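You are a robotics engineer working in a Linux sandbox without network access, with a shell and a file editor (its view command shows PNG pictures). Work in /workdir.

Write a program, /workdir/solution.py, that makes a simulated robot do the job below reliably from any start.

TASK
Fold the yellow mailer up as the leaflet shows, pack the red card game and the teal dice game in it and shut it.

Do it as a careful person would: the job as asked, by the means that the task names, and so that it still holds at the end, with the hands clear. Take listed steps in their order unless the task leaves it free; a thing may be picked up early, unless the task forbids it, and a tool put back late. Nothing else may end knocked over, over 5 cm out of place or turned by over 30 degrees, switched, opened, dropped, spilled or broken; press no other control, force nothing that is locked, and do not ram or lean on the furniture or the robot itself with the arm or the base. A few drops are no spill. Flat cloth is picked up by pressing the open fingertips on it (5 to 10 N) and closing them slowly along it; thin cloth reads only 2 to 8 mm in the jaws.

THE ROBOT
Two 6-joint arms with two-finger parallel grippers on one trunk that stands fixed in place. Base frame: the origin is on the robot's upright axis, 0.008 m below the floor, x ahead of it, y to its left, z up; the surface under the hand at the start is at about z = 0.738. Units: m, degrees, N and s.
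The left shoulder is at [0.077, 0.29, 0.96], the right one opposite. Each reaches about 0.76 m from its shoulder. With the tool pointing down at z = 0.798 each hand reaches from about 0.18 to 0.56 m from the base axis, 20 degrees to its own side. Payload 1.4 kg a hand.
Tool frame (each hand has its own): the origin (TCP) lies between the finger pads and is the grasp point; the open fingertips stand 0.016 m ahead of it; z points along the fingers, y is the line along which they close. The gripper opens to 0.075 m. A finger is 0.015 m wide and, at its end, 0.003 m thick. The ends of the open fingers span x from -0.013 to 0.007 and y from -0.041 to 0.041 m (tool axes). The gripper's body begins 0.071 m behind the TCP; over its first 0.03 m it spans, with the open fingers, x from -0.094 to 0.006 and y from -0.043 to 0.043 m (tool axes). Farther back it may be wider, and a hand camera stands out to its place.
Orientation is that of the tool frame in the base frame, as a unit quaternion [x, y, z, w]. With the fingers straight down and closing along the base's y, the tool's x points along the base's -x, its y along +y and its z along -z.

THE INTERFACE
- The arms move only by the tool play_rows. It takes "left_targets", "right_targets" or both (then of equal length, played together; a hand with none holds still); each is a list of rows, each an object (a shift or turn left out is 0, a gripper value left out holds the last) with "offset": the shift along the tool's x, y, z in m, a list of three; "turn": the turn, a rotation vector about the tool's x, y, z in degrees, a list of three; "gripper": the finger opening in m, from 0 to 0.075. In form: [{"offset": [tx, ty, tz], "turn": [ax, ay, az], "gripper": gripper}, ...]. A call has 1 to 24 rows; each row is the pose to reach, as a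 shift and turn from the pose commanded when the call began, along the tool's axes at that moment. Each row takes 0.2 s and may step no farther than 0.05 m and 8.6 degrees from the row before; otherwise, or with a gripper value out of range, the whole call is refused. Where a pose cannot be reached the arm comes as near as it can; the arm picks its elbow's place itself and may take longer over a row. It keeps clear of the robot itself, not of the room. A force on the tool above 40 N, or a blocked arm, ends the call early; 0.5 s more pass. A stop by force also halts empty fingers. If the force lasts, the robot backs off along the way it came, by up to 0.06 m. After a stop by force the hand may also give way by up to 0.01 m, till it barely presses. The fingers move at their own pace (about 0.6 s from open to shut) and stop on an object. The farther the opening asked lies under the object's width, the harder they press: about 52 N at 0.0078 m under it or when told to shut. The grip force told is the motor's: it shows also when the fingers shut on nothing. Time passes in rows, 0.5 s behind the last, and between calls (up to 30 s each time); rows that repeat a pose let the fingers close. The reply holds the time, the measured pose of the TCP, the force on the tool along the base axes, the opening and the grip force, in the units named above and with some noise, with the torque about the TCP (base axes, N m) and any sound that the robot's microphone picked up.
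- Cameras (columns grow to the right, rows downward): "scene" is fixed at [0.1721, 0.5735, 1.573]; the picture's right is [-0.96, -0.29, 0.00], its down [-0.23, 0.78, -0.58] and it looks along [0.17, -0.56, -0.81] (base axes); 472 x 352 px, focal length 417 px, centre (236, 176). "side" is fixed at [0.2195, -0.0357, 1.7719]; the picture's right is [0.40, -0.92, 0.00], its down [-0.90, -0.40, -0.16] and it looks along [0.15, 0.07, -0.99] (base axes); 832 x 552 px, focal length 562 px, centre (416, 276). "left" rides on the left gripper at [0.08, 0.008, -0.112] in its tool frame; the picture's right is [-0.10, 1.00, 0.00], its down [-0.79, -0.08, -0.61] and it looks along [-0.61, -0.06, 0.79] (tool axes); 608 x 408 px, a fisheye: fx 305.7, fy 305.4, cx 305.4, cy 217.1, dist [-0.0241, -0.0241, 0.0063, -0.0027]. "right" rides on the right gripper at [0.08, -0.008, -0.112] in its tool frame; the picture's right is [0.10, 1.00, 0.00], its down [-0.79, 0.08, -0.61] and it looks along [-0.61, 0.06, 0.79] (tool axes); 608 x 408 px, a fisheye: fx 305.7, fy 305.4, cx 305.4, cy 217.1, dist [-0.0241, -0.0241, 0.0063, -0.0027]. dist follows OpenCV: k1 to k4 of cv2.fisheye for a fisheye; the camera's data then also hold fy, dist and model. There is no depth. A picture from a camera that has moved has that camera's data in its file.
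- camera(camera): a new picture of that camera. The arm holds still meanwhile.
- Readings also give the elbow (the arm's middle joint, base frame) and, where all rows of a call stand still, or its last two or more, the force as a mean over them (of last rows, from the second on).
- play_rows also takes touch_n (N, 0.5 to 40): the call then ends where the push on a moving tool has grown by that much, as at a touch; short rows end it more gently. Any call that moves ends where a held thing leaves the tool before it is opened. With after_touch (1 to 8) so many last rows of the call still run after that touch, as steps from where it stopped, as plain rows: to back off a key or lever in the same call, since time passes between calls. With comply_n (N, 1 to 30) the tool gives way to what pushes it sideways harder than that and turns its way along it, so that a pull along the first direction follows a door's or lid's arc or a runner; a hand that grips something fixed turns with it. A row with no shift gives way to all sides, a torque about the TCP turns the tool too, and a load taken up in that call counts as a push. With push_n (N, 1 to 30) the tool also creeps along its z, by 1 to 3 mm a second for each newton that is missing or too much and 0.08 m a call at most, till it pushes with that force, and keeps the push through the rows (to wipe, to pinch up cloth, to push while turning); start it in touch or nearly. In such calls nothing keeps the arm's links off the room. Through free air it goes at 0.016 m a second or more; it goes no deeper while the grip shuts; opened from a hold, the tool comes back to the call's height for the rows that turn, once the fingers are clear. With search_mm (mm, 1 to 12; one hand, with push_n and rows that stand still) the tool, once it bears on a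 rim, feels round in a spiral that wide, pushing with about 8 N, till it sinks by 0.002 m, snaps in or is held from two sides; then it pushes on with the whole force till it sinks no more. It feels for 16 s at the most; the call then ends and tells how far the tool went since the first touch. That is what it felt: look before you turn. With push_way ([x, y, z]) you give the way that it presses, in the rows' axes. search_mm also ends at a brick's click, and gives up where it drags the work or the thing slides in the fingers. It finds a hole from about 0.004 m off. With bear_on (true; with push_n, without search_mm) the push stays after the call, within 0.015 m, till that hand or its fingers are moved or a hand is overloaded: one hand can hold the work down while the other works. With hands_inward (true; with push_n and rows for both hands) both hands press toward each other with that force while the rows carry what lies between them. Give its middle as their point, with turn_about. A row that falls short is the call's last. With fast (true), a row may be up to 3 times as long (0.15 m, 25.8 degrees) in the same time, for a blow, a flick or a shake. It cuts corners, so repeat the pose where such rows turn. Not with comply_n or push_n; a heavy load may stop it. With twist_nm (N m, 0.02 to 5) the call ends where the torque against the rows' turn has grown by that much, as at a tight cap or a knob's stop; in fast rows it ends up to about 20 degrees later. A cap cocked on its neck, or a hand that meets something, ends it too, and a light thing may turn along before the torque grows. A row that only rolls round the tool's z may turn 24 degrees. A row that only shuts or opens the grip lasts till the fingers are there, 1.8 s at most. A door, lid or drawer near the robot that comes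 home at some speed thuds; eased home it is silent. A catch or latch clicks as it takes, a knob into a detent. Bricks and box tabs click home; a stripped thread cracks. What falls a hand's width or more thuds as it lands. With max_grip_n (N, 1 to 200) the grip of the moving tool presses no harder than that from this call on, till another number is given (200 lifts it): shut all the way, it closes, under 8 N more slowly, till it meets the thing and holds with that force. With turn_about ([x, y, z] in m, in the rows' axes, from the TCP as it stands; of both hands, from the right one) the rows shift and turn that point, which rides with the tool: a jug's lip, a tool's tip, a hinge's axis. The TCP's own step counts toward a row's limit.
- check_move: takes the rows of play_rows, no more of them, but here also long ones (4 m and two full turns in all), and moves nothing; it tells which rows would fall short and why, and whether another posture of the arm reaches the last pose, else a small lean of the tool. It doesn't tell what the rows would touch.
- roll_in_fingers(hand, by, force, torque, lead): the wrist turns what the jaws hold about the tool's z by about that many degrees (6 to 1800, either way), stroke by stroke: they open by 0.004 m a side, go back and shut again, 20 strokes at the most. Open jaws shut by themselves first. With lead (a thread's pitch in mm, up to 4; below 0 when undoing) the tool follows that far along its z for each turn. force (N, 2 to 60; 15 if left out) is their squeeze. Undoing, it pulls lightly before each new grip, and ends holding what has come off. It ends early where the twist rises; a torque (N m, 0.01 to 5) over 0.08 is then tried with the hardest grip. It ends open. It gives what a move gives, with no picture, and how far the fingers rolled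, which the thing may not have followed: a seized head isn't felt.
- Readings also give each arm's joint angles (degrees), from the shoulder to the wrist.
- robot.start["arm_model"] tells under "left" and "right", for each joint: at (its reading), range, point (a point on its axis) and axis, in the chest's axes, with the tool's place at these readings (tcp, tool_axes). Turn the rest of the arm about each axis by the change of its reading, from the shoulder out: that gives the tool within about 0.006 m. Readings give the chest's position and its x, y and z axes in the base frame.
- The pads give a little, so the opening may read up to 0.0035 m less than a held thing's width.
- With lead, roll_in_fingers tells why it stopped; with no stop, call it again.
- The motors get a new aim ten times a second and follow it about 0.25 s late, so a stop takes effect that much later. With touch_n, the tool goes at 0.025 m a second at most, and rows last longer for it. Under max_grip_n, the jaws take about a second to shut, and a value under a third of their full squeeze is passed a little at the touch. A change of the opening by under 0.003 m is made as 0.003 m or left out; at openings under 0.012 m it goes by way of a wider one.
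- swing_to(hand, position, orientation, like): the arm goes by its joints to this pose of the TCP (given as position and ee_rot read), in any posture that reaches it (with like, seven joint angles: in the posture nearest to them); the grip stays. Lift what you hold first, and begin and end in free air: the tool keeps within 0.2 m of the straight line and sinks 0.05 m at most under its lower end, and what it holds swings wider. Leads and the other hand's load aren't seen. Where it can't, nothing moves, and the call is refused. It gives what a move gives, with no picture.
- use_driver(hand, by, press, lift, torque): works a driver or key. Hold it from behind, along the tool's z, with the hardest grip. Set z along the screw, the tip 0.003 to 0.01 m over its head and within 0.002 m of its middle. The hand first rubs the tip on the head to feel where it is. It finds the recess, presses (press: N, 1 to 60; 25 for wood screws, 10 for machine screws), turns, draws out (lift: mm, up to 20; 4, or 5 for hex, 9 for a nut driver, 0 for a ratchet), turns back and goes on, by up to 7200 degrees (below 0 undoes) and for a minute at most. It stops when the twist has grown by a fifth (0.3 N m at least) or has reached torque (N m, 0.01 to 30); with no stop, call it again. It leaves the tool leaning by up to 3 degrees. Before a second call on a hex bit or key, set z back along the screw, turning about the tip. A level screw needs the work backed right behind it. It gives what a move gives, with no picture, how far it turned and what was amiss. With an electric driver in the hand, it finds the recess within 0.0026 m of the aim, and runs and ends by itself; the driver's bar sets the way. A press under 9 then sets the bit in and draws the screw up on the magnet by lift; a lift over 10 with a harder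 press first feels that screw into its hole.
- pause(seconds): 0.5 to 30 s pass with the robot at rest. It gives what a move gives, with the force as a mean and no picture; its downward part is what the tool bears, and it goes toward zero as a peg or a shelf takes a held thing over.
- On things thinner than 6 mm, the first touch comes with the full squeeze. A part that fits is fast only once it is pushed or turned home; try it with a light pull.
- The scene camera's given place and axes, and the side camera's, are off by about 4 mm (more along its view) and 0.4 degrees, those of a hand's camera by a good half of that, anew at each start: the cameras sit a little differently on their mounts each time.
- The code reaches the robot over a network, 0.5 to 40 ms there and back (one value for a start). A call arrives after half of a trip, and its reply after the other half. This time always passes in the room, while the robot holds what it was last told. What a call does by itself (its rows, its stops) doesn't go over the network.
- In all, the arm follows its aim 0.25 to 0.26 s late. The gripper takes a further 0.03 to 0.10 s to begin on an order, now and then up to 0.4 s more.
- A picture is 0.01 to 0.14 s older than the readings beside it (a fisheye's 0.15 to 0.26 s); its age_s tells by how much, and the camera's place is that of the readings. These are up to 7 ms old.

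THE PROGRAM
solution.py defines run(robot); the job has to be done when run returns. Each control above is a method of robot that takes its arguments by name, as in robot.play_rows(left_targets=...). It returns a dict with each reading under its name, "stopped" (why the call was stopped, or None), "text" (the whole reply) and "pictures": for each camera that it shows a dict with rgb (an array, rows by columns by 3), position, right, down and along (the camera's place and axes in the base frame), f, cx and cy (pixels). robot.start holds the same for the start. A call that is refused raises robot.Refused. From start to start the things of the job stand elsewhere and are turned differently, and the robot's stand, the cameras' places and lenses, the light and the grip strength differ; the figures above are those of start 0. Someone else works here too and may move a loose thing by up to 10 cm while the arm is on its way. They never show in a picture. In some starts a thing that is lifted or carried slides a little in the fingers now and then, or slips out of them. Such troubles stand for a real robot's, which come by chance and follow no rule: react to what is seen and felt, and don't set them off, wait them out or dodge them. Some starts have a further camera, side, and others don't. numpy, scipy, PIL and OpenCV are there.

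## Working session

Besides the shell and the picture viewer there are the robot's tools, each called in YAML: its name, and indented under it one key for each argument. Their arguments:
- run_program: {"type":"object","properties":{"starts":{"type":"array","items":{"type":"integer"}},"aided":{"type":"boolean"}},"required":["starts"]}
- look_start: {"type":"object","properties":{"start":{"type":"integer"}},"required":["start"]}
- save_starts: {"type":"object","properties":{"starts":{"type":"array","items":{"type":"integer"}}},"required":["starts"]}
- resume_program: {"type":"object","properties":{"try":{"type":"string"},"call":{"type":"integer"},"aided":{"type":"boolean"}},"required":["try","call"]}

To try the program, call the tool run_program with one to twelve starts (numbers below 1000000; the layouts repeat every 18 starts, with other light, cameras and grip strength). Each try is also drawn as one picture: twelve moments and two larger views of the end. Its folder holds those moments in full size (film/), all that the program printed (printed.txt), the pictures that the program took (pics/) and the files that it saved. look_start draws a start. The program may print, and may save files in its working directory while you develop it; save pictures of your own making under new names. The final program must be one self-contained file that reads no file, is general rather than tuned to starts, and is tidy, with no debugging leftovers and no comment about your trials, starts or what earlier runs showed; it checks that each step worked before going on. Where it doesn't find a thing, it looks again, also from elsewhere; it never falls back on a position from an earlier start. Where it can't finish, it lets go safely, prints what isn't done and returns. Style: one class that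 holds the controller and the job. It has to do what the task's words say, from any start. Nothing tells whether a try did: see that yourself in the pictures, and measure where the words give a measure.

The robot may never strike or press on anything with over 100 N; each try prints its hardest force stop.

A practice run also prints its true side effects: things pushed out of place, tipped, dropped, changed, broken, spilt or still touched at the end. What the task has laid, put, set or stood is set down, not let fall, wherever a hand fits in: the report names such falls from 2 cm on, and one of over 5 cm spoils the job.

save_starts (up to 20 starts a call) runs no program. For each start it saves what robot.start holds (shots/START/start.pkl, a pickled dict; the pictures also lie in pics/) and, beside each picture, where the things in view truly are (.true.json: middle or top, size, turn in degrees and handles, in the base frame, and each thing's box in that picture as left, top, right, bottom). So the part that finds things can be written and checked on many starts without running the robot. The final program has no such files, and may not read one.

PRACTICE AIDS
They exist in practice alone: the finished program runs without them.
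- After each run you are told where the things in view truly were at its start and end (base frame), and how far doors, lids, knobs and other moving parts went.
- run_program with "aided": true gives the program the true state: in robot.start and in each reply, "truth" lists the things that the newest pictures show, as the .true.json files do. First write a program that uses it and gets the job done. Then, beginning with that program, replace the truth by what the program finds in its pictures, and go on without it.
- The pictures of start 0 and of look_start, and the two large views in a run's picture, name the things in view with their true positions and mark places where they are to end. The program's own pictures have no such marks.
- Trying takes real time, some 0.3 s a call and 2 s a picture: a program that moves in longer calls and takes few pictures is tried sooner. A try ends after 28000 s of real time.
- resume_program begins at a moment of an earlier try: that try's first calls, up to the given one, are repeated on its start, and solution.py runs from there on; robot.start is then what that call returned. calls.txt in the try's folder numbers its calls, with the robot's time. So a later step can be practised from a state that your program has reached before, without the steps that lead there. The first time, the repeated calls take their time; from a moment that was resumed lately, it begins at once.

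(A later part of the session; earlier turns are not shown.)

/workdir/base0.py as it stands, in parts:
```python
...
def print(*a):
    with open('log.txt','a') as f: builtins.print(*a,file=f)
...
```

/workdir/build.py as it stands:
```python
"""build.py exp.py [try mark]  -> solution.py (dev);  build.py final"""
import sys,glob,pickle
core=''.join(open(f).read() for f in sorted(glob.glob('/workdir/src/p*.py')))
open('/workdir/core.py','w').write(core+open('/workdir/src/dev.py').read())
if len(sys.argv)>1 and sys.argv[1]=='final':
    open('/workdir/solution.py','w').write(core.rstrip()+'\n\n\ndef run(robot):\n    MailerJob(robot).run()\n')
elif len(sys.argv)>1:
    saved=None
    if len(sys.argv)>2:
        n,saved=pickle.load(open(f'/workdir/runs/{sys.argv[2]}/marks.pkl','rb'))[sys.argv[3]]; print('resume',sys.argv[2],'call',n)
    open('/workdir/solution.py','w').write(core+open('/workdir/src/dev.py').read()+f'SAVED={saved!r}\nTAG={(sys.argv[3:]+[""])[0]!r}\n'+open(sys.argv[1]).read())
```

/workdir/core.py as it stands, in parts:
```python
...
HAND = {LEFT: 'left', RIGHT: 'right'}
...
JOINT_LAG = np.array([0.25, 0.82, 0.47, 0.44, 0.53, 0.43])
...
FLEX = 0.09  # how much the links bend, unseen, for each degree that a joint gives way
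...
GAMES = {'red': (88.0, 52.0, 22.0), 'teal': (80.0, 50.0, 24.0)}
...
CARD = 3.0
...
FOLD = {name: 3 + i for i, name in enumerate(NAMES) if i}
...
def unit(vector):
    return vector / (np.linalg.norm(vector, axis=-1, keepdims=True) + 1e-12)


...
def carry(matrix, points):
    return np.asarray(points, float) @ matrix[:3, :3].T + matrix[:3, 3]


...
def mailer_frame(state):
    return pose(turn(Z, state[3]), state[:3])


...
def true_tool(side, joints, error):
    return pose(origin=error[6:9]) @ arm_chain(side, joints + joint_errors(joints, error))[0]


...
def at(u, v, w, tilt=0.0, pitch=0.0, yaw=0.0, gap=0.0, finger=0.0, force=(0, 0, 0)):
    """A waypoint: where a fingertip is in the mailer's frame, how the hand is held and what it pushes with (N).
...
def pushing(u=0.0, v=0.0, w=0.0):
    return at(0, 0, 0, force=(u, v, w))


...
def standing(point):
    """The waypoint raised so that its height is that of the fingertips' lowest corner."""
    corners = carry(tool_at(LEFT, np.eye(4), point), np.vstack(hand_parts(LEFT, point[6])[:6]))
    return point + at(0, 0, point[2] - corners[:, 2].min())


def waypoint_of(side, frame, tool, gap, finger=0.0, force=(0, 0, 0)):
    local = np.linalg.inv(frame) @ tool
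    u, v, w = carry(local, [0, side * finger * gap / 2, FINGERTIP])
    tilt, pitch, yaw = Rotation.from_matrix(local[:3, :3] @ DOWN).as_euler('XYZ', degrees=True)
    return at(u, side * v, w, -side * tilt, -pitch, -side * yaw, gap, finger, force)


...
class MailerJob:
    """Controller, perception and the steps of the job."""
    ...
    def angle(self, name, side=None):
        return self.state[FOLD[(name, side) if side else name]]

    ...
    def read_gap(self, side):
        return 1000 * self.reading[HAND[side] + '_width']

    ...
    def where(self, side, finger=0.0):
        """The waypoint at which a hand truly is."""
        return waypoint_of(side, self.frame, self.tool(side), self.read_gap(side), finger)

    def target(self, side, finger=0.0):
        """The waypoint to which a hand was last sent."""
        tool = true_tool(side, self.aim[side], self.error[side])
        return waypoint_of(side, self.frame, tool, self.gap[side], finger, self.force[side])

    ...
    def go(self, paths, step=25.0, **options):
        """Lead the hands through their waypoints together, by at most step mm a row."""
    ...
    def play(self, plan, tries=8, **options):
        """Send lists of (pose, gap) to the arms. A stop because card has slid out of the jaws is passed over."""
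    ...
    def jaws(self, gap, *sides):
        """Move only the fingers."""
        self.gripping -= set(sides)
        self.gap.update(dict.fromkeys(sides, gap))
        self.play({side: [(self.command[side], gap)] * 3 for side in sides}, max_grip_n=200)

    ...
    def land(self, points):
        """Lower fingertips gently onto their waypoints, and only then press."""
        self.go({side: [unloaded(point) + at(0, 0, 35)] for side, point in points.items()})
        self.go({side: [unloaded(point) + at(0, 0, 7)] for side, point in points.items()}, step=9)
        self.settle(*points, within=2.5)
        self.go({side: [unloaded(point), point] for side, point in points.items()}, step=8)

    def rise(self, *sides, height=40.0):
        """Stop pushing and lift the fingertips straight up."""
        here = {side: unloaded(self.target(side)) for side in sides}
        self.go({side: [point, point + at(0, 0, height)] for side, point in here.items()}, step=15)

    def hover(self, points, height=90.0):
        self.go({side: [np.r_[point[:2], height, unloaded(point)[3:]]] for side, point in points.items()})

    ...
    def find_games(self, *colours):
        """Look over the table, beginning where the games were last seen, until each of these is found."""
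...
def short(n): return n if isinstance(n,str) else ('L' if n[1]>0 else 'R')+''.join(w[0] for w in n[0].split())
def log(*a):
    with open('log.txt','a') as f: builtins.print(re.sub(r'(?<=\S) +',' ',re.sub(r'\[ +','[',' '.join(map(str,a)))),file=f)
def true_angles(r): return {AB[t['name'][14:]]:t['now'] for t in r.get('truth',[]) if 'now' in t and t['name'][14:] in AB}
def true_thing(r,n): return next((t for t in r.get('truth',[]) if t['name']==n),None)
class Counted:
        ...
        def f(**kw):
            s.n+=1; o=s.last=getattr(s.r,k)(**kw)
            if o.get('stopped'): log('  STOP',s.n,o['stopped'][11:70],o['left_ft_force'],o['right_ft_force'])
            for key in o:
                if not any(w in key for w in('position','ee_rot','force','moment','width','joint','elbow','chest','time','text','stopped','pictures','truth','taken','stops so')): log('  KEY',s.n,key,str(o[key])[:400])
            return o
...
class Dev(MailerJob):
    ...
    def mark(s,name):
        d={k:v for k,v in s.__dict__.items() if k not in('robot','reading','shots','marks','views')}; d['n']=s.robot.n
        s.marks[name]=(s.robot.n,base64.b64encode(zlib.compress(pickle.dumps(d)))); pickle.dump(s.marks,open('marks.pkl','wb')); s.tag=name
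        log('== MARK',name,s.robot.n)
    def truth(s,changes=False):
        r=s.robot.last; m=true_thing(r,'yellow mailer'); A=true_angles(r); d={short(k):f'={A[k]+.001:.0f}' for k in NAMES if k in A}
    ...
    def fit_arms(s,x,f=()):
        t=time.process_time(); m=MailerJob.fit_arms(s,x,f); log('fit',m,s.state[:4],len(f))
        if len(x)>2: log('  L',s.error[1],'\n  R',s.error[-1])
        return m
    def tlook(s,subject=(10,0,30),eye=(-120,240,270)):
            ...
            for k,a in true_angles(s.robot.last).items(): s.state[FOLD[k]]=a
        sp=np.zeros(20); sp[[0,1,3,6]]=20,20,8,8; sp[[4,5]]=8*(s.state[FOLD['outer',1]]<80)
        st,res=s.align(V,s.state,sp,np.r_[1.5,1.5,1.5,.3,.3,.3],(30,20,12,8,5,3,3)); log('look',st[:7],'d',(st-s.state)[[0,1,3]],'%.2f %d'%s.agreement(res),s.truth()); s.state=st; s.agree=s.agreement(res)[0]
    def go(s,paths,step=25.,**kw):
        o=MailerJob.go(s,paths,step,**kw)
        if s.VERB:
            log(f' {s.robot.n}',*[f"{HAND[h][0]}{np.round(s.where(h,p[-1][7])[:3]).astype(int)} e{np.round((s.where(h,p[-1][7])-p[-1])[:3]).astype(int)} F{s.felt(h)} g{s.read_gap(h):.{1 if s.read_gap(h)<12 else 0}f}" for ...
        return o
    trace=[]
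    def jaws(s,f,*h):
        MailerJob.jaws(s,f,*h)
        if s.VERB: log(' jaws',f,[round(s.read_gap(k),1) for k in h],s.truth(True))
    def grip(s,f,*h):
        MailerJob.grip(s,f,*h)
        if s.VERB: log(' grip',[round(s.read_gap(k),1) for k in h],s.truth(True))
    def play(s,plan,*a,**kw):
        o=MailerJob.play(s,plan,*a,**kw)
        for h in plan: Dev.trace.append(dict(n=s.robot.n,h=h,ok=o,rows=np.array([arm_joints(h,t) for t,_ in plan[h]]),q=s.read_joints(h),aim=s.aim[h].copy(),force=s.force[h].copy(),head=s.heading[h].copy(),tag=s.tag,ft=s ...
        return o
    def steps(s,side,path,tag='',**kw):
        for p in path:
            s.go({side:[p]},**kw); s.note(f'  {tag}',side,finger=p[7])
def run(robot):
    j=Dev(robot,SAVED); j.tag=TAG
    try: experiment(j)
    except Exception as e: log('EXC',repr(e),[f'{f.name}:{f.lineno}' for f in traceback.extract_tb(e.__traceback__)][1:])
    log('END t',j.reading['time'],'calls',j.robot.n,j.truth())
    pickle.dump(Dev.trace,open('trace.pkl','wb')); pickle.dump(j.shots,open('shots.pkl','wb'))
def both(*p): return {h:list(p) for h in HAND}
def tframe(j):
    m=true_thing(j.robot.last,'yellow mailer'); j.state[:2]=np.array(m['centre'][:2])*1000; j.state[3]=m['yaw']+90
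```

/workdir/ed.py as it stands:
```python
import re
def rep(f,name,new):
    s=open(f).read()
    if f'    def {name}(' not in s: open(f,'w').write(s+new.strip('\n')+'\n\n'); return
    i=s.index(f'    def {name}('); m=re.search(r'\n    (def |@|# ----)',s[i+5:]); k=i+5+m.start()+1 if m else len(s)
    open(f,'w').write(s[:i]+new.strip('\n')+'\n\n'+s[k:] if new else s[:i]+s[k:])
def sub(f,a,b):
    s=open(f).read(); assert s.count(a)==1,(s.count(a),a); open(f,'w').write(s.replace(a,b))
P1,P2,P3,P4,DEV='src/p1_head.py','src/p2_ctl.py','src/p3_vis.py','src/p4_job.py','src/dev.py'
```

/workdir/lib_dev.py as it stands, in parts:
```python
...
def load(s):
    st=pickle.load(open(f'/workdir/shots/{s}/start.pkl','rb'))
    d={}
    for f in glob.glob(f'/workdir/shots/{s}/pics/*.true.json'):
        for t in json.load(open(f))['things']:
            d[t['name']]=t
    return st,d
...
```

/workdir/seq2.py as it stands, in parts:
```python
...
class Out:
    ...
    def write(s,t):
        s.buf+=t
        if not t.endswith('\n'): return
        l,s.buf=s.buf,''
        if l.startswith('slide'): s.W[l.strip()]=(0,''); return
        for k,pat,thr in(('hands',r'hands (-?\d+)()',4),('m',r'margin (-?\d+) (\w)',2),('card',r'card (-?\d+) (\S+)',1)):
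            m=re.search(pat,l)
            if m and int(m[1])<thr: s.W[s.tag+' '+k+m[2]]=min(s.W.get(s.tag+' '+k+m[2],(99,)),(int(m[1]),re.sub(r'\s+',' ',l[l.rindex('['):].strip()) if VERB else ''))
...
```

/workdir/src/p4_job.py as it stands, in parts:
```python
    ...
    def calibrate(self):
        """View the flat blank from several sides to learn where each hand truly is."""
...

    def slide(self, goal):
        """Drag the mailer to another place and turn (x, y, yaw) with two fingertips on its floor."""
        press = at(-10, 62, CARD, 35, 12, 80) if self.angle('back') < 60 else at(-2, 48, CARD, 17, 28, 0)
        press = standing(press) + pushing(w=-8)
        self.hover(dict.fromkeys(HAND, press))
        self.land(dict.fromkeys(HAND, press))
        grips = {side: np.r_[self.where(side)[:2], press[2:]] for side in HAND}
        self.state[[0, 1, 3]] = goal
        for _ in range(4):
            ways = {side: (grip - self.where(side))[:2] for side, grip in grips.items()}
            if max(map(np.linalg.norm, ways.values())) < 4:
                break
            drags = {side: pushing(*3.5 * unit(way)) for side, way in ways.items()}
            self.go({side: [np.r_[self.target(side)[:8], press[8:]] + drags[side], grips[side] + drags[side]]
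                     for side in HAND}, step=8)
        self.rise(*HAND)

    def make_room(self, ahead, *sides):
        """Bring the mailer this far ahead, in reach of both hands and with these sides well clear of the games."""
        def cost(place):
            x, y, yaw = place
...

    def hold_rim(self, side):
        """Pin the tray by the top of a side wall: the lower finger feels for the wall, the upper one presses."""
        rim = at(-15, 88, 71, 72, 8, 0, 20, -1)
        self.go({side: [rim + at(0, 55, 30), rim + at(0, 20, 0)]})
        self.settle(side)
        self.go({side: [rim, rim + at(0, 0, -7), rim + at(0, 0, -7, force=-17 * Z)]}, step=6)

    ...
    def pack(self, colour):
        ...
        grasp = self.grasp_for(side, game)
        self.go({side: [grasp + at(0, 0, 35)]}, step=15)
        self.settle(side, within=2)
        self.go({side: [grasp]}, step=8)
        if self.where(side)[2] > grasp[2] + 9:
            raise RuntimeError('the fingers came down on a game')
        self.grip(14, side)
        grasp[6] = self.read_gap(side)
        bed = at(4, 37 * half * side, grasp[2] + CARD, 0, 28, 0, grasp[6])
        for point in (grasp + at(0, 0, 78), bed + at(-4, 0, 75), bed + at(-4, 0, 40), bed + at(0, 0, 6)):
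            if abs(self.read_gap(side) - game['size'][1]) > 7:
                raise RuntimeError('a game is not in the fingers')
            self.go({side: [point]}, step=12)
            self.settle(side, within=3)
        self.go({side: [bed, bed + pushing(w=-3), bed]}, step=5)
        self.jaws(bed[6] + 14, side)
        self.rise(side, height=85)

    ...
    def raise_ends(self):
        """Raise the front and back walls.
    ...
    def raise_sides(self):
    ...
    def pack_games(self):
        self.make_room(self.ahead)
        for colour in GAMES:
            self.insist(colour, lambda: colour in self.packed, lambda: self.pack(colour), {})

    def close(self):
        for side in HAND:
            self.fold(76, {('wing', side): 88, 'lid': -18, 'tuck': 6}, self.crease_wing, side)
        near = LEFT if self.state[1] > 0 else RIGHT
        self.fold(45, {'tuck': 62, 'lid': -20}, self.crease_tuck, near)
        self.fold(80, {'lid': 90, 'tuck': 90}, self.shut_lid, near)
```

```bash
cd /workdir && python - <<'P'
from ed import *
rep(P4,'slide','''
    def slide(self, goal):
        """Drag the mailer to another place and turn (x, y, yaw), with the fingertips on its floor or its side walls."""
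        floor = standing(at(35 if self.angle('back') < 60 else 5, 66, CARD, 35, 4, 85, force=-8 * Z))
        presses = {side: floor for side in HAND if self.angle('outer', side) < 80}
        if presses:
            self.hover(presses)
            self.land(presses)
        for side in HAND.keys() - presses:
            self.hold_rim(side, 9)
        grips = {side: np.r_[self.where(side)[:2], self.target(side)[2:]] for side in HAND}
        self.state[[0, 1, 3]] = goal
        for _ in range(4):
            ways = {side: (grip - self.where(side))[:2] for side, grip in grips.items()}
            if max(map(np.linalg.norm, ways.values())) < 4:
                break
            ends = {side: grips[side] + pushing(*3.5 * unit(way)) for side, way in ways.items()}
            self.go({side: [np.r_[self.target(side)[:8], end[8:]], end] for side, end in ends.items()}, step=8)
        self.rise(*HAND)
''')
sub(P4,"def hold_rim(self, side):","def hold_rim(self, side, force=17.0):")
sub(P4,"force=-17 * Z","force=-force * Z")
sub(P4,"at(4, 37 * half * side","at(4, 33 * half * side")
sub(P4,"self.jaws(bed[6] + 14, side)","self.jaws(bed[6] + 11, side)")
sub(P4,"        for point in (grasp + at(0, 0, 78), bed + at(-4, 0, 75),","        beside = np.r_[-15, np.clip(grasp[1], bed[1], 190), bed[2] + 75, (grasp[3:] + 2 * bed[3:]) / 3]\n        for point in (grasp + at(0, 0, 78), beside, bed + at(-4, 0, 75),")
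s=open(DEV).read()
s=s.replace("    trace=[]\n",'''    trace=[]
    def look(s,expected=None):
        n=len(s.shots); old=s.state.copy()
        try: V=MailerJob.look(s,expected)
        finally:
            A={}
            for sh in s.shots[n:]: sh['expected']=expected; A.update(true_angles(sh) if sh['truth'] else {})
            k=list(expected or {}); d=(s.state-old)[[0,1,3]]
            log(f"{s.robot.n}",*[f"{short(q)}={s.state[FOLD[q]]:.0f}"+(f"/{A[q]:.0f}!" if abs(s.state[FOLD[q]]-A.get(q,np.nan))>5 else '') for q in k+[q for q in FOLD if q not in k] if q in k[:1] or abs(s.state[FOLD[q]]-A.get(q,np.nan))>5 or abs(s.state[FOLD[q]]-(expected or {}).get(q,old[FOLD[q]]))>8],f'ag{s.agree:.2f}x{len(s.shots)-n}'*int(s.agree<.75 or len(s.shots)-n>2),f'at{np.round(s.state[[0,1,3]]).astype(int)}d{np.round(d).astype(int)}'*int(not k or np.abs(d).max()>5))
        return V
    def measure(s,*a):
        o=MailerJob.measure(s,*a); s.agree=o[1]; return o
    VSTEP=(); STOP=None; LIMIT=9
    def insist(s,what,done,action,expected):
        name=f"{short(what)}{expected.get(what,'')}"; c=[0]
        def act():
            c[0]+=1
            if name==s.STOP or c[0]>s.LIMIT: s.mark(name+"'"*(c[0]-1)); raise SystemError('halt '+name)
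            s.mark(name+"'"*(c[0]-1)); s.VERB=any(name.startswith(v) for v in s.VSTEP)
            try: action()
            except Exception as e: log('  FAIL',name,s.robot.n,str(e)[:80],[f'{f.name}' for f in traceback.extract_tb(e.__traceback__)][2:]); raise
            finally: s.VERB=False
            if 'outer' in what: log('clicks',s.clicks)
        MailerJob.insist(s,what,done,act,expected)
    def make_room(s,*a):
        s.mark('room%d'%s.robot.n); s.VERB='room' in s.VSTEP; MailerJob.make_room(s,*a); s.VERB=False
    def check_games(s,v):
        MailerJob.check_games(s,v); log(s.packed,*[f"{np.round(carry(np.linalg.inv(s.frame),g['pose'][:3,3])).astype(int)}m{g['misfit']:.1f}" for g in s.games.values()])
''',1).replace("        log('== MARK',name,s.robot.n)\n","").replace("log('fit',m,s.state[:4],len(f))\n        if len(x)>2: log('  L',s.error[1],'\\n  R',s.error[-1])","len(x)>2 and log('fit %.1f'%m.max(),len(x),s.state[:4],len(f))")
open(DEV,'w').write(s)
P
cat > e14.py <<'P'
def experiment(j):
    Dev.LIMIT=2
    j.calibrate(); j.mark('cal'); j.find_games(*GAMES); j.look(); j.raise_ends(); j.raise_sides(); j.pack_games(); j.close()
P
cat > lg.sh <<'P'
n=${1:-$(ls runs | tail -1 | cut -d_ -f1)}; for d in runs/${n}_*; do echo -n "${d#runs/}: "; sed -E 's/ +$//; s/ e\[[^]]*\]//g' $d/log.txt | tr '\n' '|' | cut -c1-${2:-1500}; echo; done
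P
chmod +x lg.sh; python build.py; (python seq2.py 0 2 4 6 7 12 > /tmp/a &  python seq2.py 5 13 14 15 17 > /tmp/b; wait); cat /tmp/a /tmp/b | sed -E 's/; [LR]be card[LR]w |; [LR]fe cardfront -1|; ([LR]w|tuck) cardlid -1//g'
```

```text
0 [271.  -2.] slide [385.  25.   2.] 
2 [448.   7.] slide [396. -25.  -2.] 
4 [307.  66.] slide [385.  65.   5.] ; slide [385.   0.   0.] ; slide cardRi -1
6 [ 453. -159.] slide [401. -65.  -5.] ; slide [401.   0.   0.] ; slide cardLi -1
7 [279. -27.] slide [385.   0.   0.] 
12 [ 468. -151.] slide [416. -75.  -6.] ; slide [416.   0.   0.] ; slide cardlid -1
5 [422. -61.] slide [385. -20.  -2.] 
13 [353. -56.] slide [398. -75.  -6.] ; slide [385. -90.  -8.] ; slide [385.   0.   0.] ; slide cardlid -1
14 [279.   1.] slide [385.   0.   0.] 
15 [ 302. -163.] slide [385. -70.  -6.] ; slide [385.   0.   0.] ; slide cardLfe -1
17 [ 345. -143.] slide [390. -95.  -8.] ; slide [385.   0.   0.] ; slide cardarm-Lw -1
```

```bash
cd /workdir && python build.py e14.py
```

```text
(no output)
```

run_program:
  starts: [3,0,12]
  aided: true

```text
start 3: the program ran to its end; ended at 159 s after 108 calls; force stops 0; side effects: none; picture: runs/060_start3/film.png
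truly, at the start (base frame, m): yellow mailer middle [0.369, -0.066, 0.733], turned -104.0 degrees; red card game middle [0.392, 0.307, 0.743], turned 127.0 degrees; yellow mailer inside top [0.372, -0.067, 0.735], turned -104.0 degrees; teal dice game middle [0.482, -0.372, 0.744], turned -94.0 degrees; yellow mailer left front ear middle [0.307, 0.071, 0.733], turned to -0.0 degrees (shut 90.0, open 0.0); yellow mailer right outer wall middle [0.339, -0.186, 0.733], turned to 0.0 degrees (shut 90.0, open 0.0); yellow mailer right wall top middle [0.332, -0.218, 0.733], turned to 0.0 degrees (shut 90.0, open 0.0); yellow mailer left outer wall middle [0.398, 0.053, 0.733], turned to 0.0 degrees (shut 90.0, open 0.0); yellow mailer right back ear middle [0.43, -0.203, 0.733], turned to 0.0 degrees (shut 90.0, open 0.0); yellow mailer left wall top middle [0.405, 0.085, 0.733], turned to 0.0 degrees (shut 90.0, open 0.0); yellow mailer right inner wall middle [0.324, -0.249, 0.733], turned to 0.0 degrees (shut 90.0, open 0.0); yellow mailer left inner wall middle [0.413, 0.117, 0.733], turned to 0.0 degrees (shut 90.0, open 0.0); yellow mailer right front ear middle [0.251, -0.159, 0.733], turned to -0.0 degrees (shut 90.0, open 0.0); yellow mailer front wall middle [0.278, -0.044, 0.733], turned to 0.0 degrees (shut 90.0, open 0.0); yellow mailer back wall middle [0.46, -0.088, 0.733], turned to -0.0 degrees (shut 90.0, open 0.0); yellow mailer left back ear middle [0.486, 0.027, 0.733], turned to 0.0 degrees (shut 90.0, open 0.0)
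truly, at the end (base frame, m): yellow mailer middle [0.371, -0.077, 0.733], turned -101.0 degrees; red card game middle [0.392, 0.307, 0.743], turned 127.0 degrees; yellow mailer inside top [0.375, -0.077, 0.735], turned -101.0 degrees; teal dice game middle [0.482, -0.372, 0.744], turned -94.0 degrees; yellow mailer right back ear middle [0.439, -0.21, 0.734], turned to 0.9 degrees (shut 90.0, open 0.0); yellow mailer right outer wall middle [0.347, -0.197, 0.734], turned to 0.4 degrees (shut 90.0, open 0.0); yellow mailer right wall top middle [0.341, -0.23, 0.734], turned to 1.1 degrees (shut 90.0, open 0.0); yellow mailer right inner wall middle [0.335, -0.261, 0.735], turned to 1.1 degrees (shut 90.0, open 0.0); yellow mailer left inner wall middle [0.407, 0.108, 0.733], turned to 0.2 degrees (shut 90.0, open 0.0); yellow mailer left wall top middle [0.4, 0.076, 0.733], turned to -0.1 degrees (shut 90.0, open 0.0); yellow mailer left outer wall middle [0.394, 0.044, 0.733], turned to -0.1 degrees (shut 90.0, open 0.0); yellow mailer right lid wing middle [0.535, -0.213, 0.741], turned to 20.9 degrees (shut 90.0, open 0.0); yellow mailer back wall middle [0.463, -0.094, 0.733], turned to -0.0 degrees (shut 90.0, open 0.0); yellow mailer left front ear middle [0.303, 0.057, 0.734], turned to 1.2 degrees (shut 90.0, open 0.0); yellow mailer right front ear middle [0.258, -0.175, 0.734], turned to 0.4 degrees (shut 90.0, open 0.0); yellow mailer left back ear middle [0.484, 0.022, 0.734], turned to 1.3 degrees (shut 90.0, open 0.0)
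truly, parts that move: yellow mailer left front ear turns from 90 (shut) to 0 (open) degrees: -0 at the start, -0 to 1.5 on the way, 1.2 at the end; yellow mailer right outer wall turns from 90 (shut) to 0 (open) degrees: 0 at the start, 0 to 0.6 on the way, 0.4 at the end; yellow mailer right wall top turns from 90 (shut) to 0 (open) degrees: 0 at the start, -0.8 to 1.1 on the way, 1.1 at the end; yellow mailer left outer wall turns from 90 (shut) to 0 (open) degrees: 0 at the start, -0.4 to 2.8 on the way, -0.1 at the end; yellow mailer right back ear turns from 90 (shut) to 0 (open) degrees: 0 at the start, 0 to 0.9 on the way, 0.9 at the end; yellow mailer left wall top turns from 90 (shut) to 0 (open) degrees: 0 at the start, -0.1 to 5.2 on the way, -0.1 at the end; yellow mailer right inner wall turns from 90 (shut) to 0 (open) degrees: 0 at the start, -0.6 to 1.1 on the way, 1.1 at the end; yellow mailer left inner wall turns from 90 (shut) to 0 (open) degrees: 0 at the start, 0 to 5.3 on the way, 0.2 at the end

start 0: the program ran to its end; ended at 171 s after 130 calls; force stops 0; side effects: none; picture: runs/060_start0/film.png
truly, at the start (base frame, m): yellow mailer middle [0.271, -0.002, 0.74], turned -89.0 degrees; red card game middle [0.365, 0.346, 0.749], turned 164.0 degrees; yellow mailer inside top [0.275, -0.002, 0.741], turned -89.0 degrees; teal dice game middle [0.354, -0.275, 0.75], turned -86.0 degrees; yellow mailer right outer wall middle [0.273, -0.125, 0.74], turned to 0.0 degrees (shut 90.0, open 0.0); yellow mailer left outer wall middle [0.268, 0.121, 0.74], turned to 0.0 degrees (shut 90.0, open 0.0); yellow mailer left wall top middle [0.268, 0.153, 0.74], turned to 0.0 degrees (shut 90.0, open 0.0); yellow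 mailer left back ear middle [0.361, 0.118, 0.74], turned to 0.0 degrees (shut 90.0, open 0.0); yellow mailer left inner wall middle [0.267, 0.186, 0.74], turned to 0.0 degrees (shut 90.0, open 0.0); yellow mailer right wall top middle [0.274, -0.158, 0.74], turned to 0.0 degrees (shut 90.0, open 0.0); yellow mailer right front ear middle [0.181, -0.123, 0.74], turned to -0.0 degrees (shut 90.0, open 0.0); yellow mailer right inner wall middle [0.274, -0.191, 0.74], turned to 0.0 degrees (shut 90.0, open 0.0); yellow mailer right back ear middle [0.365, -0.119, 0.74], turned to 0.0 degrees (shut 90.0, open 0.0); yellow mailer front wall middle [0.177, -0.004, 0.74], turned to 0.0 degrees (shut 90.0, open 0.0); yellow mailer left front ear middle [0.176, 0.114, 0.74], turned to -0.0 degrees (shut 90.0, open 0.0); yellow mailer back wall middle [0.364, -0.001, 0.74], turned to -0.0 degrees (shut 90.0, open 0.0)
truly, at the end (base frame, m): yellow mailer middle [0.276, -0.012, 0.74], turned -87.0 degrees; red card game middle [0.365, 0.346, 0.749], turned 164.0 degrees; yellow mailer inside top [0.28, -0.012, 0.741], turned -87.0 degrees; teal dice game middle [0.354, -0.275, 0.75], turned -86.0 degrees; yellow mailer right wall top middle [0.284, -0.168, 0.74], turned to 0.2 degrees (shut 90.0, open 0.0); yellow mailer left inner wall middle [0.266, 0.176, 0.74], turned to 0.2 degrees (shut 90.0, open 0.0); yellow mailer right inner wall middle [0.286, -0.2, 0.74], turned to 0.1 degrees (shut 90.0, open 0.0); yellow mailer left wall top middle [0.267, 0.144, 0.74], turned to -0.1 degrees (shut 90.0, open 0.0); yellow mailer right outer wall middle [0.283, -0.135, 0.74], turned to -0.1 degrees (shut 90.0, open 0.0); yellow mailer left outer wall middle [0.269, 0.111,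 0.74], turned to -0.0 degrees (shut 90.0, open 0.0); yellow mailer left back ear middle [0.362, 0.111, 0.741], turned to 1.3 degrees (shut 90.0, open 0.0); yellow mailer right back ear middle [0.374, -0.125, 0.74], turned to 0.1 degrees (shut 90.0, open 0.0); yellow mailer right front ear middle [0.19, -0.135, 0.74], turned to 0.1 degrees (shut 90.0, open 0.0); yellow mailer left front ear middle [0.177, 0.101, 0.741], turned to 1.3 degrees (shut 90.0, open 0.0); yellow mailer left lid wing middle [0.457, 0.102, 0.74], turned to 0.1 degrees (shut 90.0, open 0.0); yellow mailer right lid wing middle [0.468, -0.104, 0.748], turned to 22.7 degrees (shut 90.0, open 0.0)
truly, parts that move: yellow mailer right outer wall turns from 90 (shut) to 0 (open) degrees: 0 at the start, -0.2 to 0.1 on the way, -0.1 at the end; yellow mailer left outer wall turns from 90 (shut) to 0 (open) degrees: 0 at the start, -0.4 to 2.7 on the way, -0 at the end; yellow mailer left wall top turns from 90 (shut) to 0 (open) degrees: 0 at the start, -0.2 to 5.1 on the way, -0.1 at the end; yellow mailer left back ear turns from 90 (shut) to 0 (open) degrees: 0 at the start, 0 to 1.3 on the way, 1.3 at the end; yellow mailer left inner wall turns from 90 (shut) to 0 (open) degrees: 0 at the start, 0 to 5.2 on the way, 0.2 at the end; yellow mailer right wall top turns from 90 (shut) to 0 (open) degrees: 0 at the start, 0 to 0.2 on the way, 0.2 at the end; yellow mailer right front ear turns from 90 (shut) to 0 (open) degrees: -0 at the start, -0 to 0.1 on the way, 0.1 at the end; yellow mailer right inner wall turns from 90 (shut) to 0 (open) degrees: 0 at the start, 0 to 0.1 on the way, 0.1 at the end

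start 12: the program ran to its end; ended at 199 s after 149 calls; force stops 1, the hardest at 53 N; side effects: none; picture: runs/060_start12/film.png
truly, at the start (base frame, m): yellow mailer middle [0.468, -0.151, 0.722], turned -98.0 degrees; red card game middle [0.521, 0.215, 0.731], turned 42.0 degrees; yellow mailer inside top [0.472, -0.152, 0.723], turned -98.0 degrees; teal dice game middle [0.527, -0.385, 0.732], turned -106.0 degrees; yellow mailer left front ear middle [0.393, -0.021, 0.722], turned to -0.0 degrees (shut 90.0, open 0.0); yellow mailer left inner wall middle [0.493, 0.035, 0.722], turned to 0.0 degrees (shut 90.0, open 0.0); yellow mailer left wall top middle [0.489, 0.003, 0.722], turned to 0.0 degrees (shut 90.0, open 0.0); yellow mailer left outer wall middle [0.485, -0.029, 0.722], turned to 0.0 degrees (shut 90.0, open 0.0); yellow mailer front wall middle [0.375, -0.138, 0.722], turned to 0.0 degrees (shut 90.0, open 0.0); yellow mailer left back ear middle [0.575, -0.046, 0.722], turned to 0.0 degrees (shut 90.0, open 0.0); yellow mailer right front ear middle [0.36, -0.256, 0.722], turned to -0.0 degrees (shut 90.0, open 0.0); yellow mailer right inner wall middle [0.442, -0.338, 0.722], turned to 0.0 degrees (shut 90.0, open 0.0); yellow mailer back wall middle [0.56, -0.164, 0.722], turned to -0.0 degrees (shut 90.0, open 0.0); yellow mailer right wall top middle [0.446, -0.306, 0.722], turned to 0.0 degrees (shut 90.0, open 0.0); yellow mailer right outer wall middle [0.451, -0.273, 0.722], turned to 0.0 degrees (shut 90.0, open 0.0); yellow mailer left lid wing middle [0.667, -0.074, 0.722], turned to 0.0 degrees (shut 90.0, open 0.0)
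truly, at the end (base frame, m): yellow mailer middle [0.433, -0.095, 0.722], turned -93.0 degrees; red card game middle [0.521, 0.215, 0.731], turned 42.0 degrees; yellow mailer inside top [0.437, -0.095, 0.723], turned -93.0 degrees; teal dice game middle [0.527, -0.385, 0.732], turned -106.0 degrees; yellow mailer right outer wall middle [0.427, -0.218, 0.722], turned to 0.2 degrees (shut 90.0, open 0.0); yellow mailer right wall top middle [0.425, -0.251, 0.722], turned to 1.1 degrees (shut 90.0, open 0.0); yellow mailer right back ear middle [0.519, -0.218, 0.722], turned to 0.6 degrees (shut 90.0, open 0.0); yellow mailer right inner wall middle [0.423, -0.283, 0.723], turned to 1.2 degrees (shut 90.0, open 0.0); yellow mailer left inner wall middle [0.442, 0.093, 0.722], turned to 0.2 degrees (shut 90.0, open 0.0); yellow mailer left wall top middle [0.441, 0.061, 0.722], turned to 0.1 degrees (shut 90.0, open 0.0); yellow mailer left outer wall middle [0.439, 0.028, 0.722], turned to -0.2 degrees (shut 90.0, open 0.0); yellow mailer right front ear middle [0.335, -0.209, 0.722], turned to 0.1 degrees (shut 90.0, open 0.0); yellow mailer back wall middle [0.526, -0.1, 0.722], turned to -0.2 degrees (shut 90.0, open 0.0); yellow mailer left back ear middle [0.531, 0.019, 0.722], turned to 1.3 degrees (shut 90.0, open 0.0); yellow mailer right lid wing middle [0.614, -0.207, 0.73], turned to 22.4 degrees (shut 90.0, open 0.0); yellow mailer left front ear middle [0.347, 0.028, 0.722], turned to 1.2 degrees (shut 90.0, open 0.0)
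truly, parts that move: yellow mailer left front ear turns from 90 (shut) to 0 (open) degrees: -0 at the start, -0 to 1.9 on the way, 1.2 at the end; yellow mailer left inner wall turns from 90 (shut) to 0 (open) degrees: 0 at the start, 0 to 6.5 on the way, 0.2 at the end; yellow mailer left wall top turns from 90 (shut) to 0 (open) degrees: 0 at the start, -0.1 to 6.2 on the way, 0.1 at the end; yellow mailer left outer wall turns from 90 (shut) to 0 (open) degrees: 0 at the start, -0.5 to 3.4 on the way, -0.2 at the end; yellow mailer front wall turns from 90 (shut) to 0 (open) degrees: 0 at the start, 0 to 0.1 on the way, 0.1 at the end; yellow mailer left back ear turns from 90 (shut) to 0 (open) degrees: 0 at the start, 0 to 1.7 on the way, 1.3 at the end; yellow mailer right front ear turns from 90 (shut) to 0 (open) degrees: -0 at the start, -0 to 0.1 on the way, 0.1 at the end; yellow mailer right inner wall turns from 90 (shut) to 0 (open) degrees: 0 at the start, -0.6 to 1.2 on the way, 1.2 at the end
```

```bash
cd /workdir && ./lg.sh
```

```text
060_start0: fit 5.3 14 [281.8 -5.1 738.8 0.5] 2|fit 3.9 14 [279.6 -4. 734.4 0.5] 1|52 at[281 -5 0]d[1 -1 0]|67 Rw=10|82 Rw=23|106 back=2 ag0.98x4|130 back=1 ag0.97x4|EXC SystemError('halt back33') ['experiment:1454', 'raise_ends:1316', 'fold:1300', 'insist:1423', 'insist:1288', 'act:1417']|END t 171.0 calls 130 Lt=-0 Lfe=1 Lbe=1 Ro=-0 Rw=23 M[276 -12 740] 3|

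060_start12: fit 1.5 13 [464.7 -153.2 722.2 -8.2] 4|41 at[465 -152 -8]d[0 1 0]|55 at[424 -91 -4]d[11 -16 2]|69 at[420 -84 -5]d[7 -9 1]|84 Rw=9 at[426 -89 -4]d[6 -5 1]|99 Rw=20 at[430 -95 -3]d[3 -6 1]|  STOP 111 row 2 (left hand): the force on the tool passed its limit a [1.0, -0.9, 1.4] [-6.9, 0.7, 0.1]|  FAIL back33 111 a move ended early ['lift_lid', 'bend', 'go', 'go', 'play', 'play']|125 back=2 ag0.97x4|149 back=1 ag0.98x4|EXC SystemError('halt back33') ['experiment:1454', 'raise_ends:1316', 'fold:1300', 'insist:1423', 'insist:1288', 'act:1417']|END t 198.9 calls 149 back=-0 Lo=-0 Lfe=1 Lbe=1 Rt=1 Ri=1 Rbe=1 Rw=22 M[433 -95 722] -3|

060_start3: fit 1.7 14 [368.2 -68.8 732.1 -14.1] 4|29 at[369 -68 -14]d[1 1 0]|45 Rw=8|60 Rw=15 at[371 -77 -11]d[2 -6 1]|84 back=1 ag0.95x4|108 back=1 ag0.96x4|EXC SystemError('halt back33') ['experiment:1454', 'raise_ends:1316', 'fold:1300', 'insist:1423', 'insist:1288', 'act:1417']|END t 158.8 calls 108 Lo=-0 Lt=-0 Lfe=1 Lbe=1 Rt=1 Ri=1 Rbe=1 Rw=21 M[371 -77 733] -11|
```

```bash
cd /workdir && python - <<'P'
s=open('src_059/p4_job.py').read()
for n in('nick','lift_lid'):
    i=s.find(f'    def {n}('); print(s[i:s.index('\n    def ',i+5)] if i>0 else 'no '+n)
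P
grep -n "fork" e*.py | head -12 | cut -c1-330; ls runs/060_start3 runs/060_start3/film
```

```text
    def nick(self, side, anchor, width, angle):
        """Get a panel off the table: one finger stands on its crease, the other nips its edge and carries it up."""
        lean = at(0, 0, 0, pitch=1) if anchor[7] > 0 else at(0, 0, 0, tilt=1)
        anchor = standing(anchor) + 3.2 * lean + at(0, 0, 0, gap=min(width + 8, OPEN), force=(0.17 * anchor[4], 0, -18))
        self.hover({side: anchor})
        self.land({side: anchor})
        self.play({side: [(self.command[side], width - 4)] * 2}, max_grip_n=15)
        anchor[:2], anchor[6] = self.where(side, anchor[7])[:2], self.read_gap(side)
        self.gap[side] = anchor[6]
        self.go({side: [anchor]})
        self.grip(15, side)
        self.go({side: [anchor - angle * lean]}, step=5)
        self.go({side: [anchor - 16 * lean]})
        self.gripping.clear()
        self.go({side: [unloaded(anchor) - 16 * lean + at(0, 0, 0, gap=12)]}, max_grip_n=200)
        self.rise(side, height=50)

    def lift_lid(self, side):
        """Bend one wing up, and with a finger under it raise the lid and the back wall halfway."""
        self.hold(-side, at(190, 25, CARD, 25, 34, force=-15 * Z))
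        self.nick(side, 'wing', standing(at(197, 131.5, 0, 12, 34, gap=50, finger=1)), Y, 3.7)
        fork = standing(at(195, 100, 3, 57, 20, gap=50, finger=1))
        self.go({side: [fork + at(0, 48, 22), fork + at(0, 38, 3), fork]}, step=9)
        self.go({side: [np.r_[self.where(side, 1)[:2], fork[2:]]]})
        self.rise(-side)
        self.land({-side: standing(at(-15, 20, CARD, 40, 25, 90, force=-17 * Z))})
        self.bend(side, lambda a: swung(fork + pushing(0, -0.5, 2.2 * ramp(a, 0, 25)), 'back', a, 0.3), 0, 95, 36, 22)
        self.go({side: [swung(fork + at(0, 55, 20), 'back', 36, 0.3)]}, step=15)
        self.rise(-side)

runs/060_start3:
calls.txt
film
film.png
log.txt
marks.pkl
pics
printed.txt
shots.pkl
solution.py
trace.pkl

runs/060_start3/film:
00_0s.png
01_12s.png
02_23s.png
03_45s.png
04_56s.png
05_67s.png
06_80s.png
07_94s.png
08_105s.png
09_126s.png
10_143s.png
11_159s.png
```

```bash
cd /workdir && cat > tr.py <<'P'
"""tr.py run first last [finger]: where/target per call from the trace (no new run needed)"""
from core import *
import sys
run=sys.argv[1]; a,b=map(int,sys.argv[2:4]); fing=float(sys.argv[4]) if len(sys.argv)>4 else 0
M=pickle.load(open(f'runs/{run}/marks.pkl','rb'))
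if a==b==0: print({k:v[0] for k,v in M.items()}); sys.exit()
k=max((v[0],i,k) for i,(k,v) in enumerate(M.items()) if v[0]<a)[2]; d=pickle.loads(zlib.decompress(base64.b64decode(M[k][1]))); F=mailer_frame(d['state']); print(k,d['state'][:4]); prev={}
I=lambda x:' '.join('%d'%round(v) for v in x)
for t in pickle.load(open(f'runs/{run}/trace.pkl','rb')):
    if a<=t['n']<=b and (len(sys.argv)<6 or t['h']==int(sys.argv[5])):
        h=t['h']; g=t.get('gap',50); give=t['rows'][-1]-t['q']-t['head']*JOINT_LAG
        w=waypoint_of(h,F,true_tool(h,t['q']-FLEX*give,d['error'][h]),g,fing); x=waypoint_of(h,F,true_tool(h,t['aim'],d['error'][h]),g,fing)
        A={k:v for k,v in t.get('truth',{}).items() if abs(np.max(np.abs(v-prev.get(k,v if k!='M' and not prev else 999))))>1.5}; prev={**t.get('truth',{}),**prev,**A}
        print(t['n'],HAND[h][0],I(w[:6]),'e',I((w-x)[:3]),'F',I(t['force']),'g%.0f'%g,*[f"{short(k)}={I(np.atleast_1d(v))}" for k,v in A.items()])
P
python - <<'P'
from ed import *
sub(DEV,"tag=s.tag,ft=","tag=s.tag,gap=s.read_gap(h),truth={**true_angles(s.robot.last),**{k:np.r_[np.array(m['centre'])*1000,m['yaw']+90*(k=='M'),m['tilt']] for k,m in (('M',true_thing(s.robot.last,'yellow mailer')),('red',true_thing(s.robot.last,'red card game')),('teal',true_thing(s.robot.last,'teal dice game'))) if m}},ft=")
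sub(DEV,"        o=MailerJob.play(s,plan,*a,**kw)\n        for h in plan: Dev.trace","        o=None\n        try: MailerJob.play(s,plan,*a,**kw)\n        finally:\n          for h in plan: Dev.trace")
P
python build.py; python tr.py 060_start3 61 80 1; python tr.py 060_start12 108 114 1; grep -n "^ *3[0-9]\b" runs/060_start3/calls.txt | cut -c1-150 | head -3
```

```text
back33 [370.7 -77.4 732.1 -11.2]
61 l 45 186 91 38 0 90 e 0 0 1 F 0 0 0 g50
62 l 45 185 42 38 0 90 e 0 -1 0 F 0 0 0 g50
63 l 44 185 13 38 0 90 e -1 -1 -1 F 0 0 0 g50
64 l 43 185 8 38 0 91 e -2 -1 1 F 0 0 -20 g50
65 r 195 140 51 57 20 0 e 0 0 1 F 0 0 0 g50
66 r 194 112 4 57 20 -1 e -1 6 -1 F 0 0 0 g50
67 r 194 107 30 59 22 3 e 2 1 3 F 0 0 1 g50
68 r 186 103 56 60 23 6 e 0 -3 5 F -1 0 1 g50
69 r 173 103 77 61 24 9 e -1 -3 3 F -1 0 1 g50
70 r 154 103 95 62 22 12 e -3 -3 2 F -1 0 1 g50
71 r 134 103 111 62 20 14 e -3 -3 0 F -1 0 0 g50
72 r 112 104 122 62 19 17 e -4 -2 0 F 0 0 0 g50
73 r 91 104 131 62 18 20 e 0 -2 1 F 0 0 0 g50
74 r 68 105 134 61 16 23 e -1 -1 1 F 0 0 0 g50
75 r 56 105 134 61 16 25 e 0 -1 2 F 0 -1 0 g50
76 r 169 106 81 61 24 10 e 1 0 0 F 0 0 0 g50
77 r 156 161 96 60 24 10 e 0 0 -1 F 0 0 0 g50
78 l 46 185 48 39 0 90 e 1 -1 1 F 0 0 0 g50
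79 l -74 166 211 22 19 51 e 1 0 1 F 0 0 0 g50
79 r -4 129 196 18 11 60 e 1 -1 2 F 0 0 0 g50
back33 [429.7 -94.6 722.2  -3.1]
108 r 187 102 52 60 23 5 e 0 -4 4 F -1 0 2 g50
109 r 173 101 73 61 24 8 e -2 -5 3 F -1 0 2 g50
110 r 156 103 90 61 22 11 e -3 -3 -1 F -1 0 1 g50
112 r 154 104 94 61 22 11 e 2 2 -2 F 0 0 0 g50
113 r 154 103 94 61 22 11 e 2 2 -1 F 0 0 0 g50
114 r 127 159 121 61 22 11 e 1 0 -6 F 0 0 0 g50
30:30 28.3 s play_rows
31:31 31.8 s play_rows
32:32 32.7 s play_rows
```

```bash
cd /workdir && for r in 039 046 047; do echo "== $r"; sed -n '/^SAVED=/,$p' runs/${r}_start3/solution.py | tail -n +3 | cut -c1-260 | head -14; done; grep -n "hold(" src_059/p4_job.py; grep -n -A12 "def nick" runs/039_start3/solution.py | head -30; grep -n -A5 "def hold" runs/039_start3/solution.py;  python tr.py 060_start3 32 42 -1 -1
```

```text
== 039
def chk(j,name,guess,tag,low):
    j.VERB=False; j.state[FOLD[name]]=guess; j.tlook(); j.mark(tag); j.VERB=True
    assert j.state[FOLD[name]]>=low and j.agree>.6
def experiment(j):
    W=-1; j.VERB=True; T=['work','front','back','ears','wall']; k=T.index(j.tag)
    if k<1:
        j.go({-W:[at(-20,260,150,25,10,60,OPEN)]})
        j.VERB=False; j.nick(W,at(-56,26,CARD,0,0,90,0,1),59,44); chk(j,'front',13,'nick',5)
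        j.VERB=False; j.hold(-W); j.VERB=True; j.crease_front(W); j.rise(-W,height=80); chk(j,'front',85,'front',60)
    if k<2: j.crease_back(W,170); chk(j,'back',82,'back',60)
== 046
def guess(j,**k):
    for n in NAMES:
        if short(n) in k: j.state[FOLD[n]]=k[short(n)]
def chk(j,tag,low,**k):
    j.VERB=False; guess(j,**k); j.tlook(); j.mark(tag); j.VERB=True
    assert min(j.state[FOLD[n]] for n in NAMES if short(n)==list(k)[0])>=low and j.agree>.6
def experiment(j):
    W=-1; j.VERB=True; T=['front','back','flap','ears','wall']; k=T.index(j.tag)
    if k<1: j.crease_back(W); chk(j,'back',60,back=84,lid=-30)
    if k<2:
        j.VERB=False; j.go({-W:[at(-20,260,150,25,10,60,OPEN)]}); j.VERB=True; j.nick(W,at(-10,151,CARD,0,17,0,0,-1),56,44); chk(j,'flap',9,Ri=13)
    if k<3:
        j.VERB=False; j.hold(-W); j.VERB=True; j.crease_back_ear(W); guess(j,Rbe=86); j.crease_front_ear(W); j.rise(-W,height=80); chk(j,'ears',60,Rbe=86,Rfe=88)
    if k<4:
== 047
def guess(j,**k):
    for n in NAMES:
        if short(n) in k: j.state[FOLD[n]]=k[short(n)]
def chk(j,tag,low,**k):
    j.VERB=False; guess(j,**k); j.tlook(); j.mark(tag); j.VERB=True
    assert min(j.state[FOLD[n]] for n in NAMES if short(n)==list(k)[0])>=low and j.agree>.6
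def experiment(j):
    W=-1; j.VERB=True; T=['front','back','flap','ears','wall']; k=T.index(j.tag)
    if k<1: j.crease_back(W); chk(j,'back',74,back=84,lid=-30)
    if k<2:
        j.VERB=False; j.go({-W:[at(-20,260,150,25,10,60,OPEN)]}); j.nick(W,at(-10,151,CARD,0,17,0,0,-1),56,44); chk(j,'flap',9,Ri=13)
    if k<3:
        j.VERB=False; j.hold(-W); j.VERB=True; j.crease_back_ear(W); guess(j,Rbe=86); j.VERB=False; j.crease_front_ear(W); j.rise(-W,height=80); chk(j,'ears',60,Rbe=86,Rfe=88)
    if k<4:
38:    def hold(self, side, point=None):
79:        self.hold(-side, at(190, 25, CARD, 25, 34, force=-15 * Z))
105:        self.hold(-side, at(20, 186, CARD, 38, 0, 90, OPEN, force=-22 * Z))
732:    def nick(self, side, anchor, width, angle):
733-        """Get a panel off the table: one finger stands on its crease, the other nips its edge and carries it up."""
734-        lean = at(0, 0, 0, pitch=1) if anchor[7] > 0 else at(0, 0, 0, tilt=1)
735-        anchor = standing(anchor) + 4.5 * lean + at(0, 0, 0, gap=width + 16, force=-10 * Z)
736-        self.hover({side: anchor})
737-        self.land({side: anchor})
738-        self.play({side: [(self.command[side], width + 2)] * 2}, max_grip_n=15)
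739-        anchor[:2], anchor[6], anchor[10] = self.where(side, anchor[7])[:2], width + 2, -21
740-        self.gap[side] = anchor[6]
741-        self.go({side: [anchor]})
742-        self.grip(15, side)
743-        self.go({side: [anchor - angle * lean]}, step=5)
744-        self.go({side: [anchor - 16 * lean]})
726:    def hold(self, side, point=None):
727-        """Pin the mailer to the table, by the middle of its floor unless another place is given."""
728-        self.pin = standing(at(25, 30, CARD, 42, 20, 90, force=-20 * Z) if point is None else point)
729-        self.hover({side: self.pin})
730-        self.land({side: self.pin})
731-
Rw17 [369.4 -67.8 732.1 -14.2]
32 r 196 84 40 2 36 -1 e -1 2 -1 F 0 0 0 g50
33 r 196 84 12 2 36 -1 e -1 2 -2 F 0 0 0 g50
34 r 198 82 14 4 36 0 e 1 -1 1 F 0 0 0 g50
35 r 200 81 9 3 37 0 e 3 -1 3 F 6 0 -18 g50
36 r 201 83 9 2 37 0 e 4 1 3 F 6 0 -18 g50
37 r 201 83 9 2 36 0 e 0 0 3 F 6 0 -18 g50
38 r 201 83 9 2 36 0 e 0 0 3 F 6 0 -18 g50
39 r 211 81 8 -37 38 -3 e 10 -1 0 F 6 0 -18 g50
40 r 213 73 6 -14 39 0 e 12 -10 -1 F 6 0 -18 g50
41 r 208 89 13 -17 37 0 e 7 0 4 F 0 0 0 g50
42 r 203 89 59 -16 36 1 e 1 1 0 F 0 0 0 g50
```

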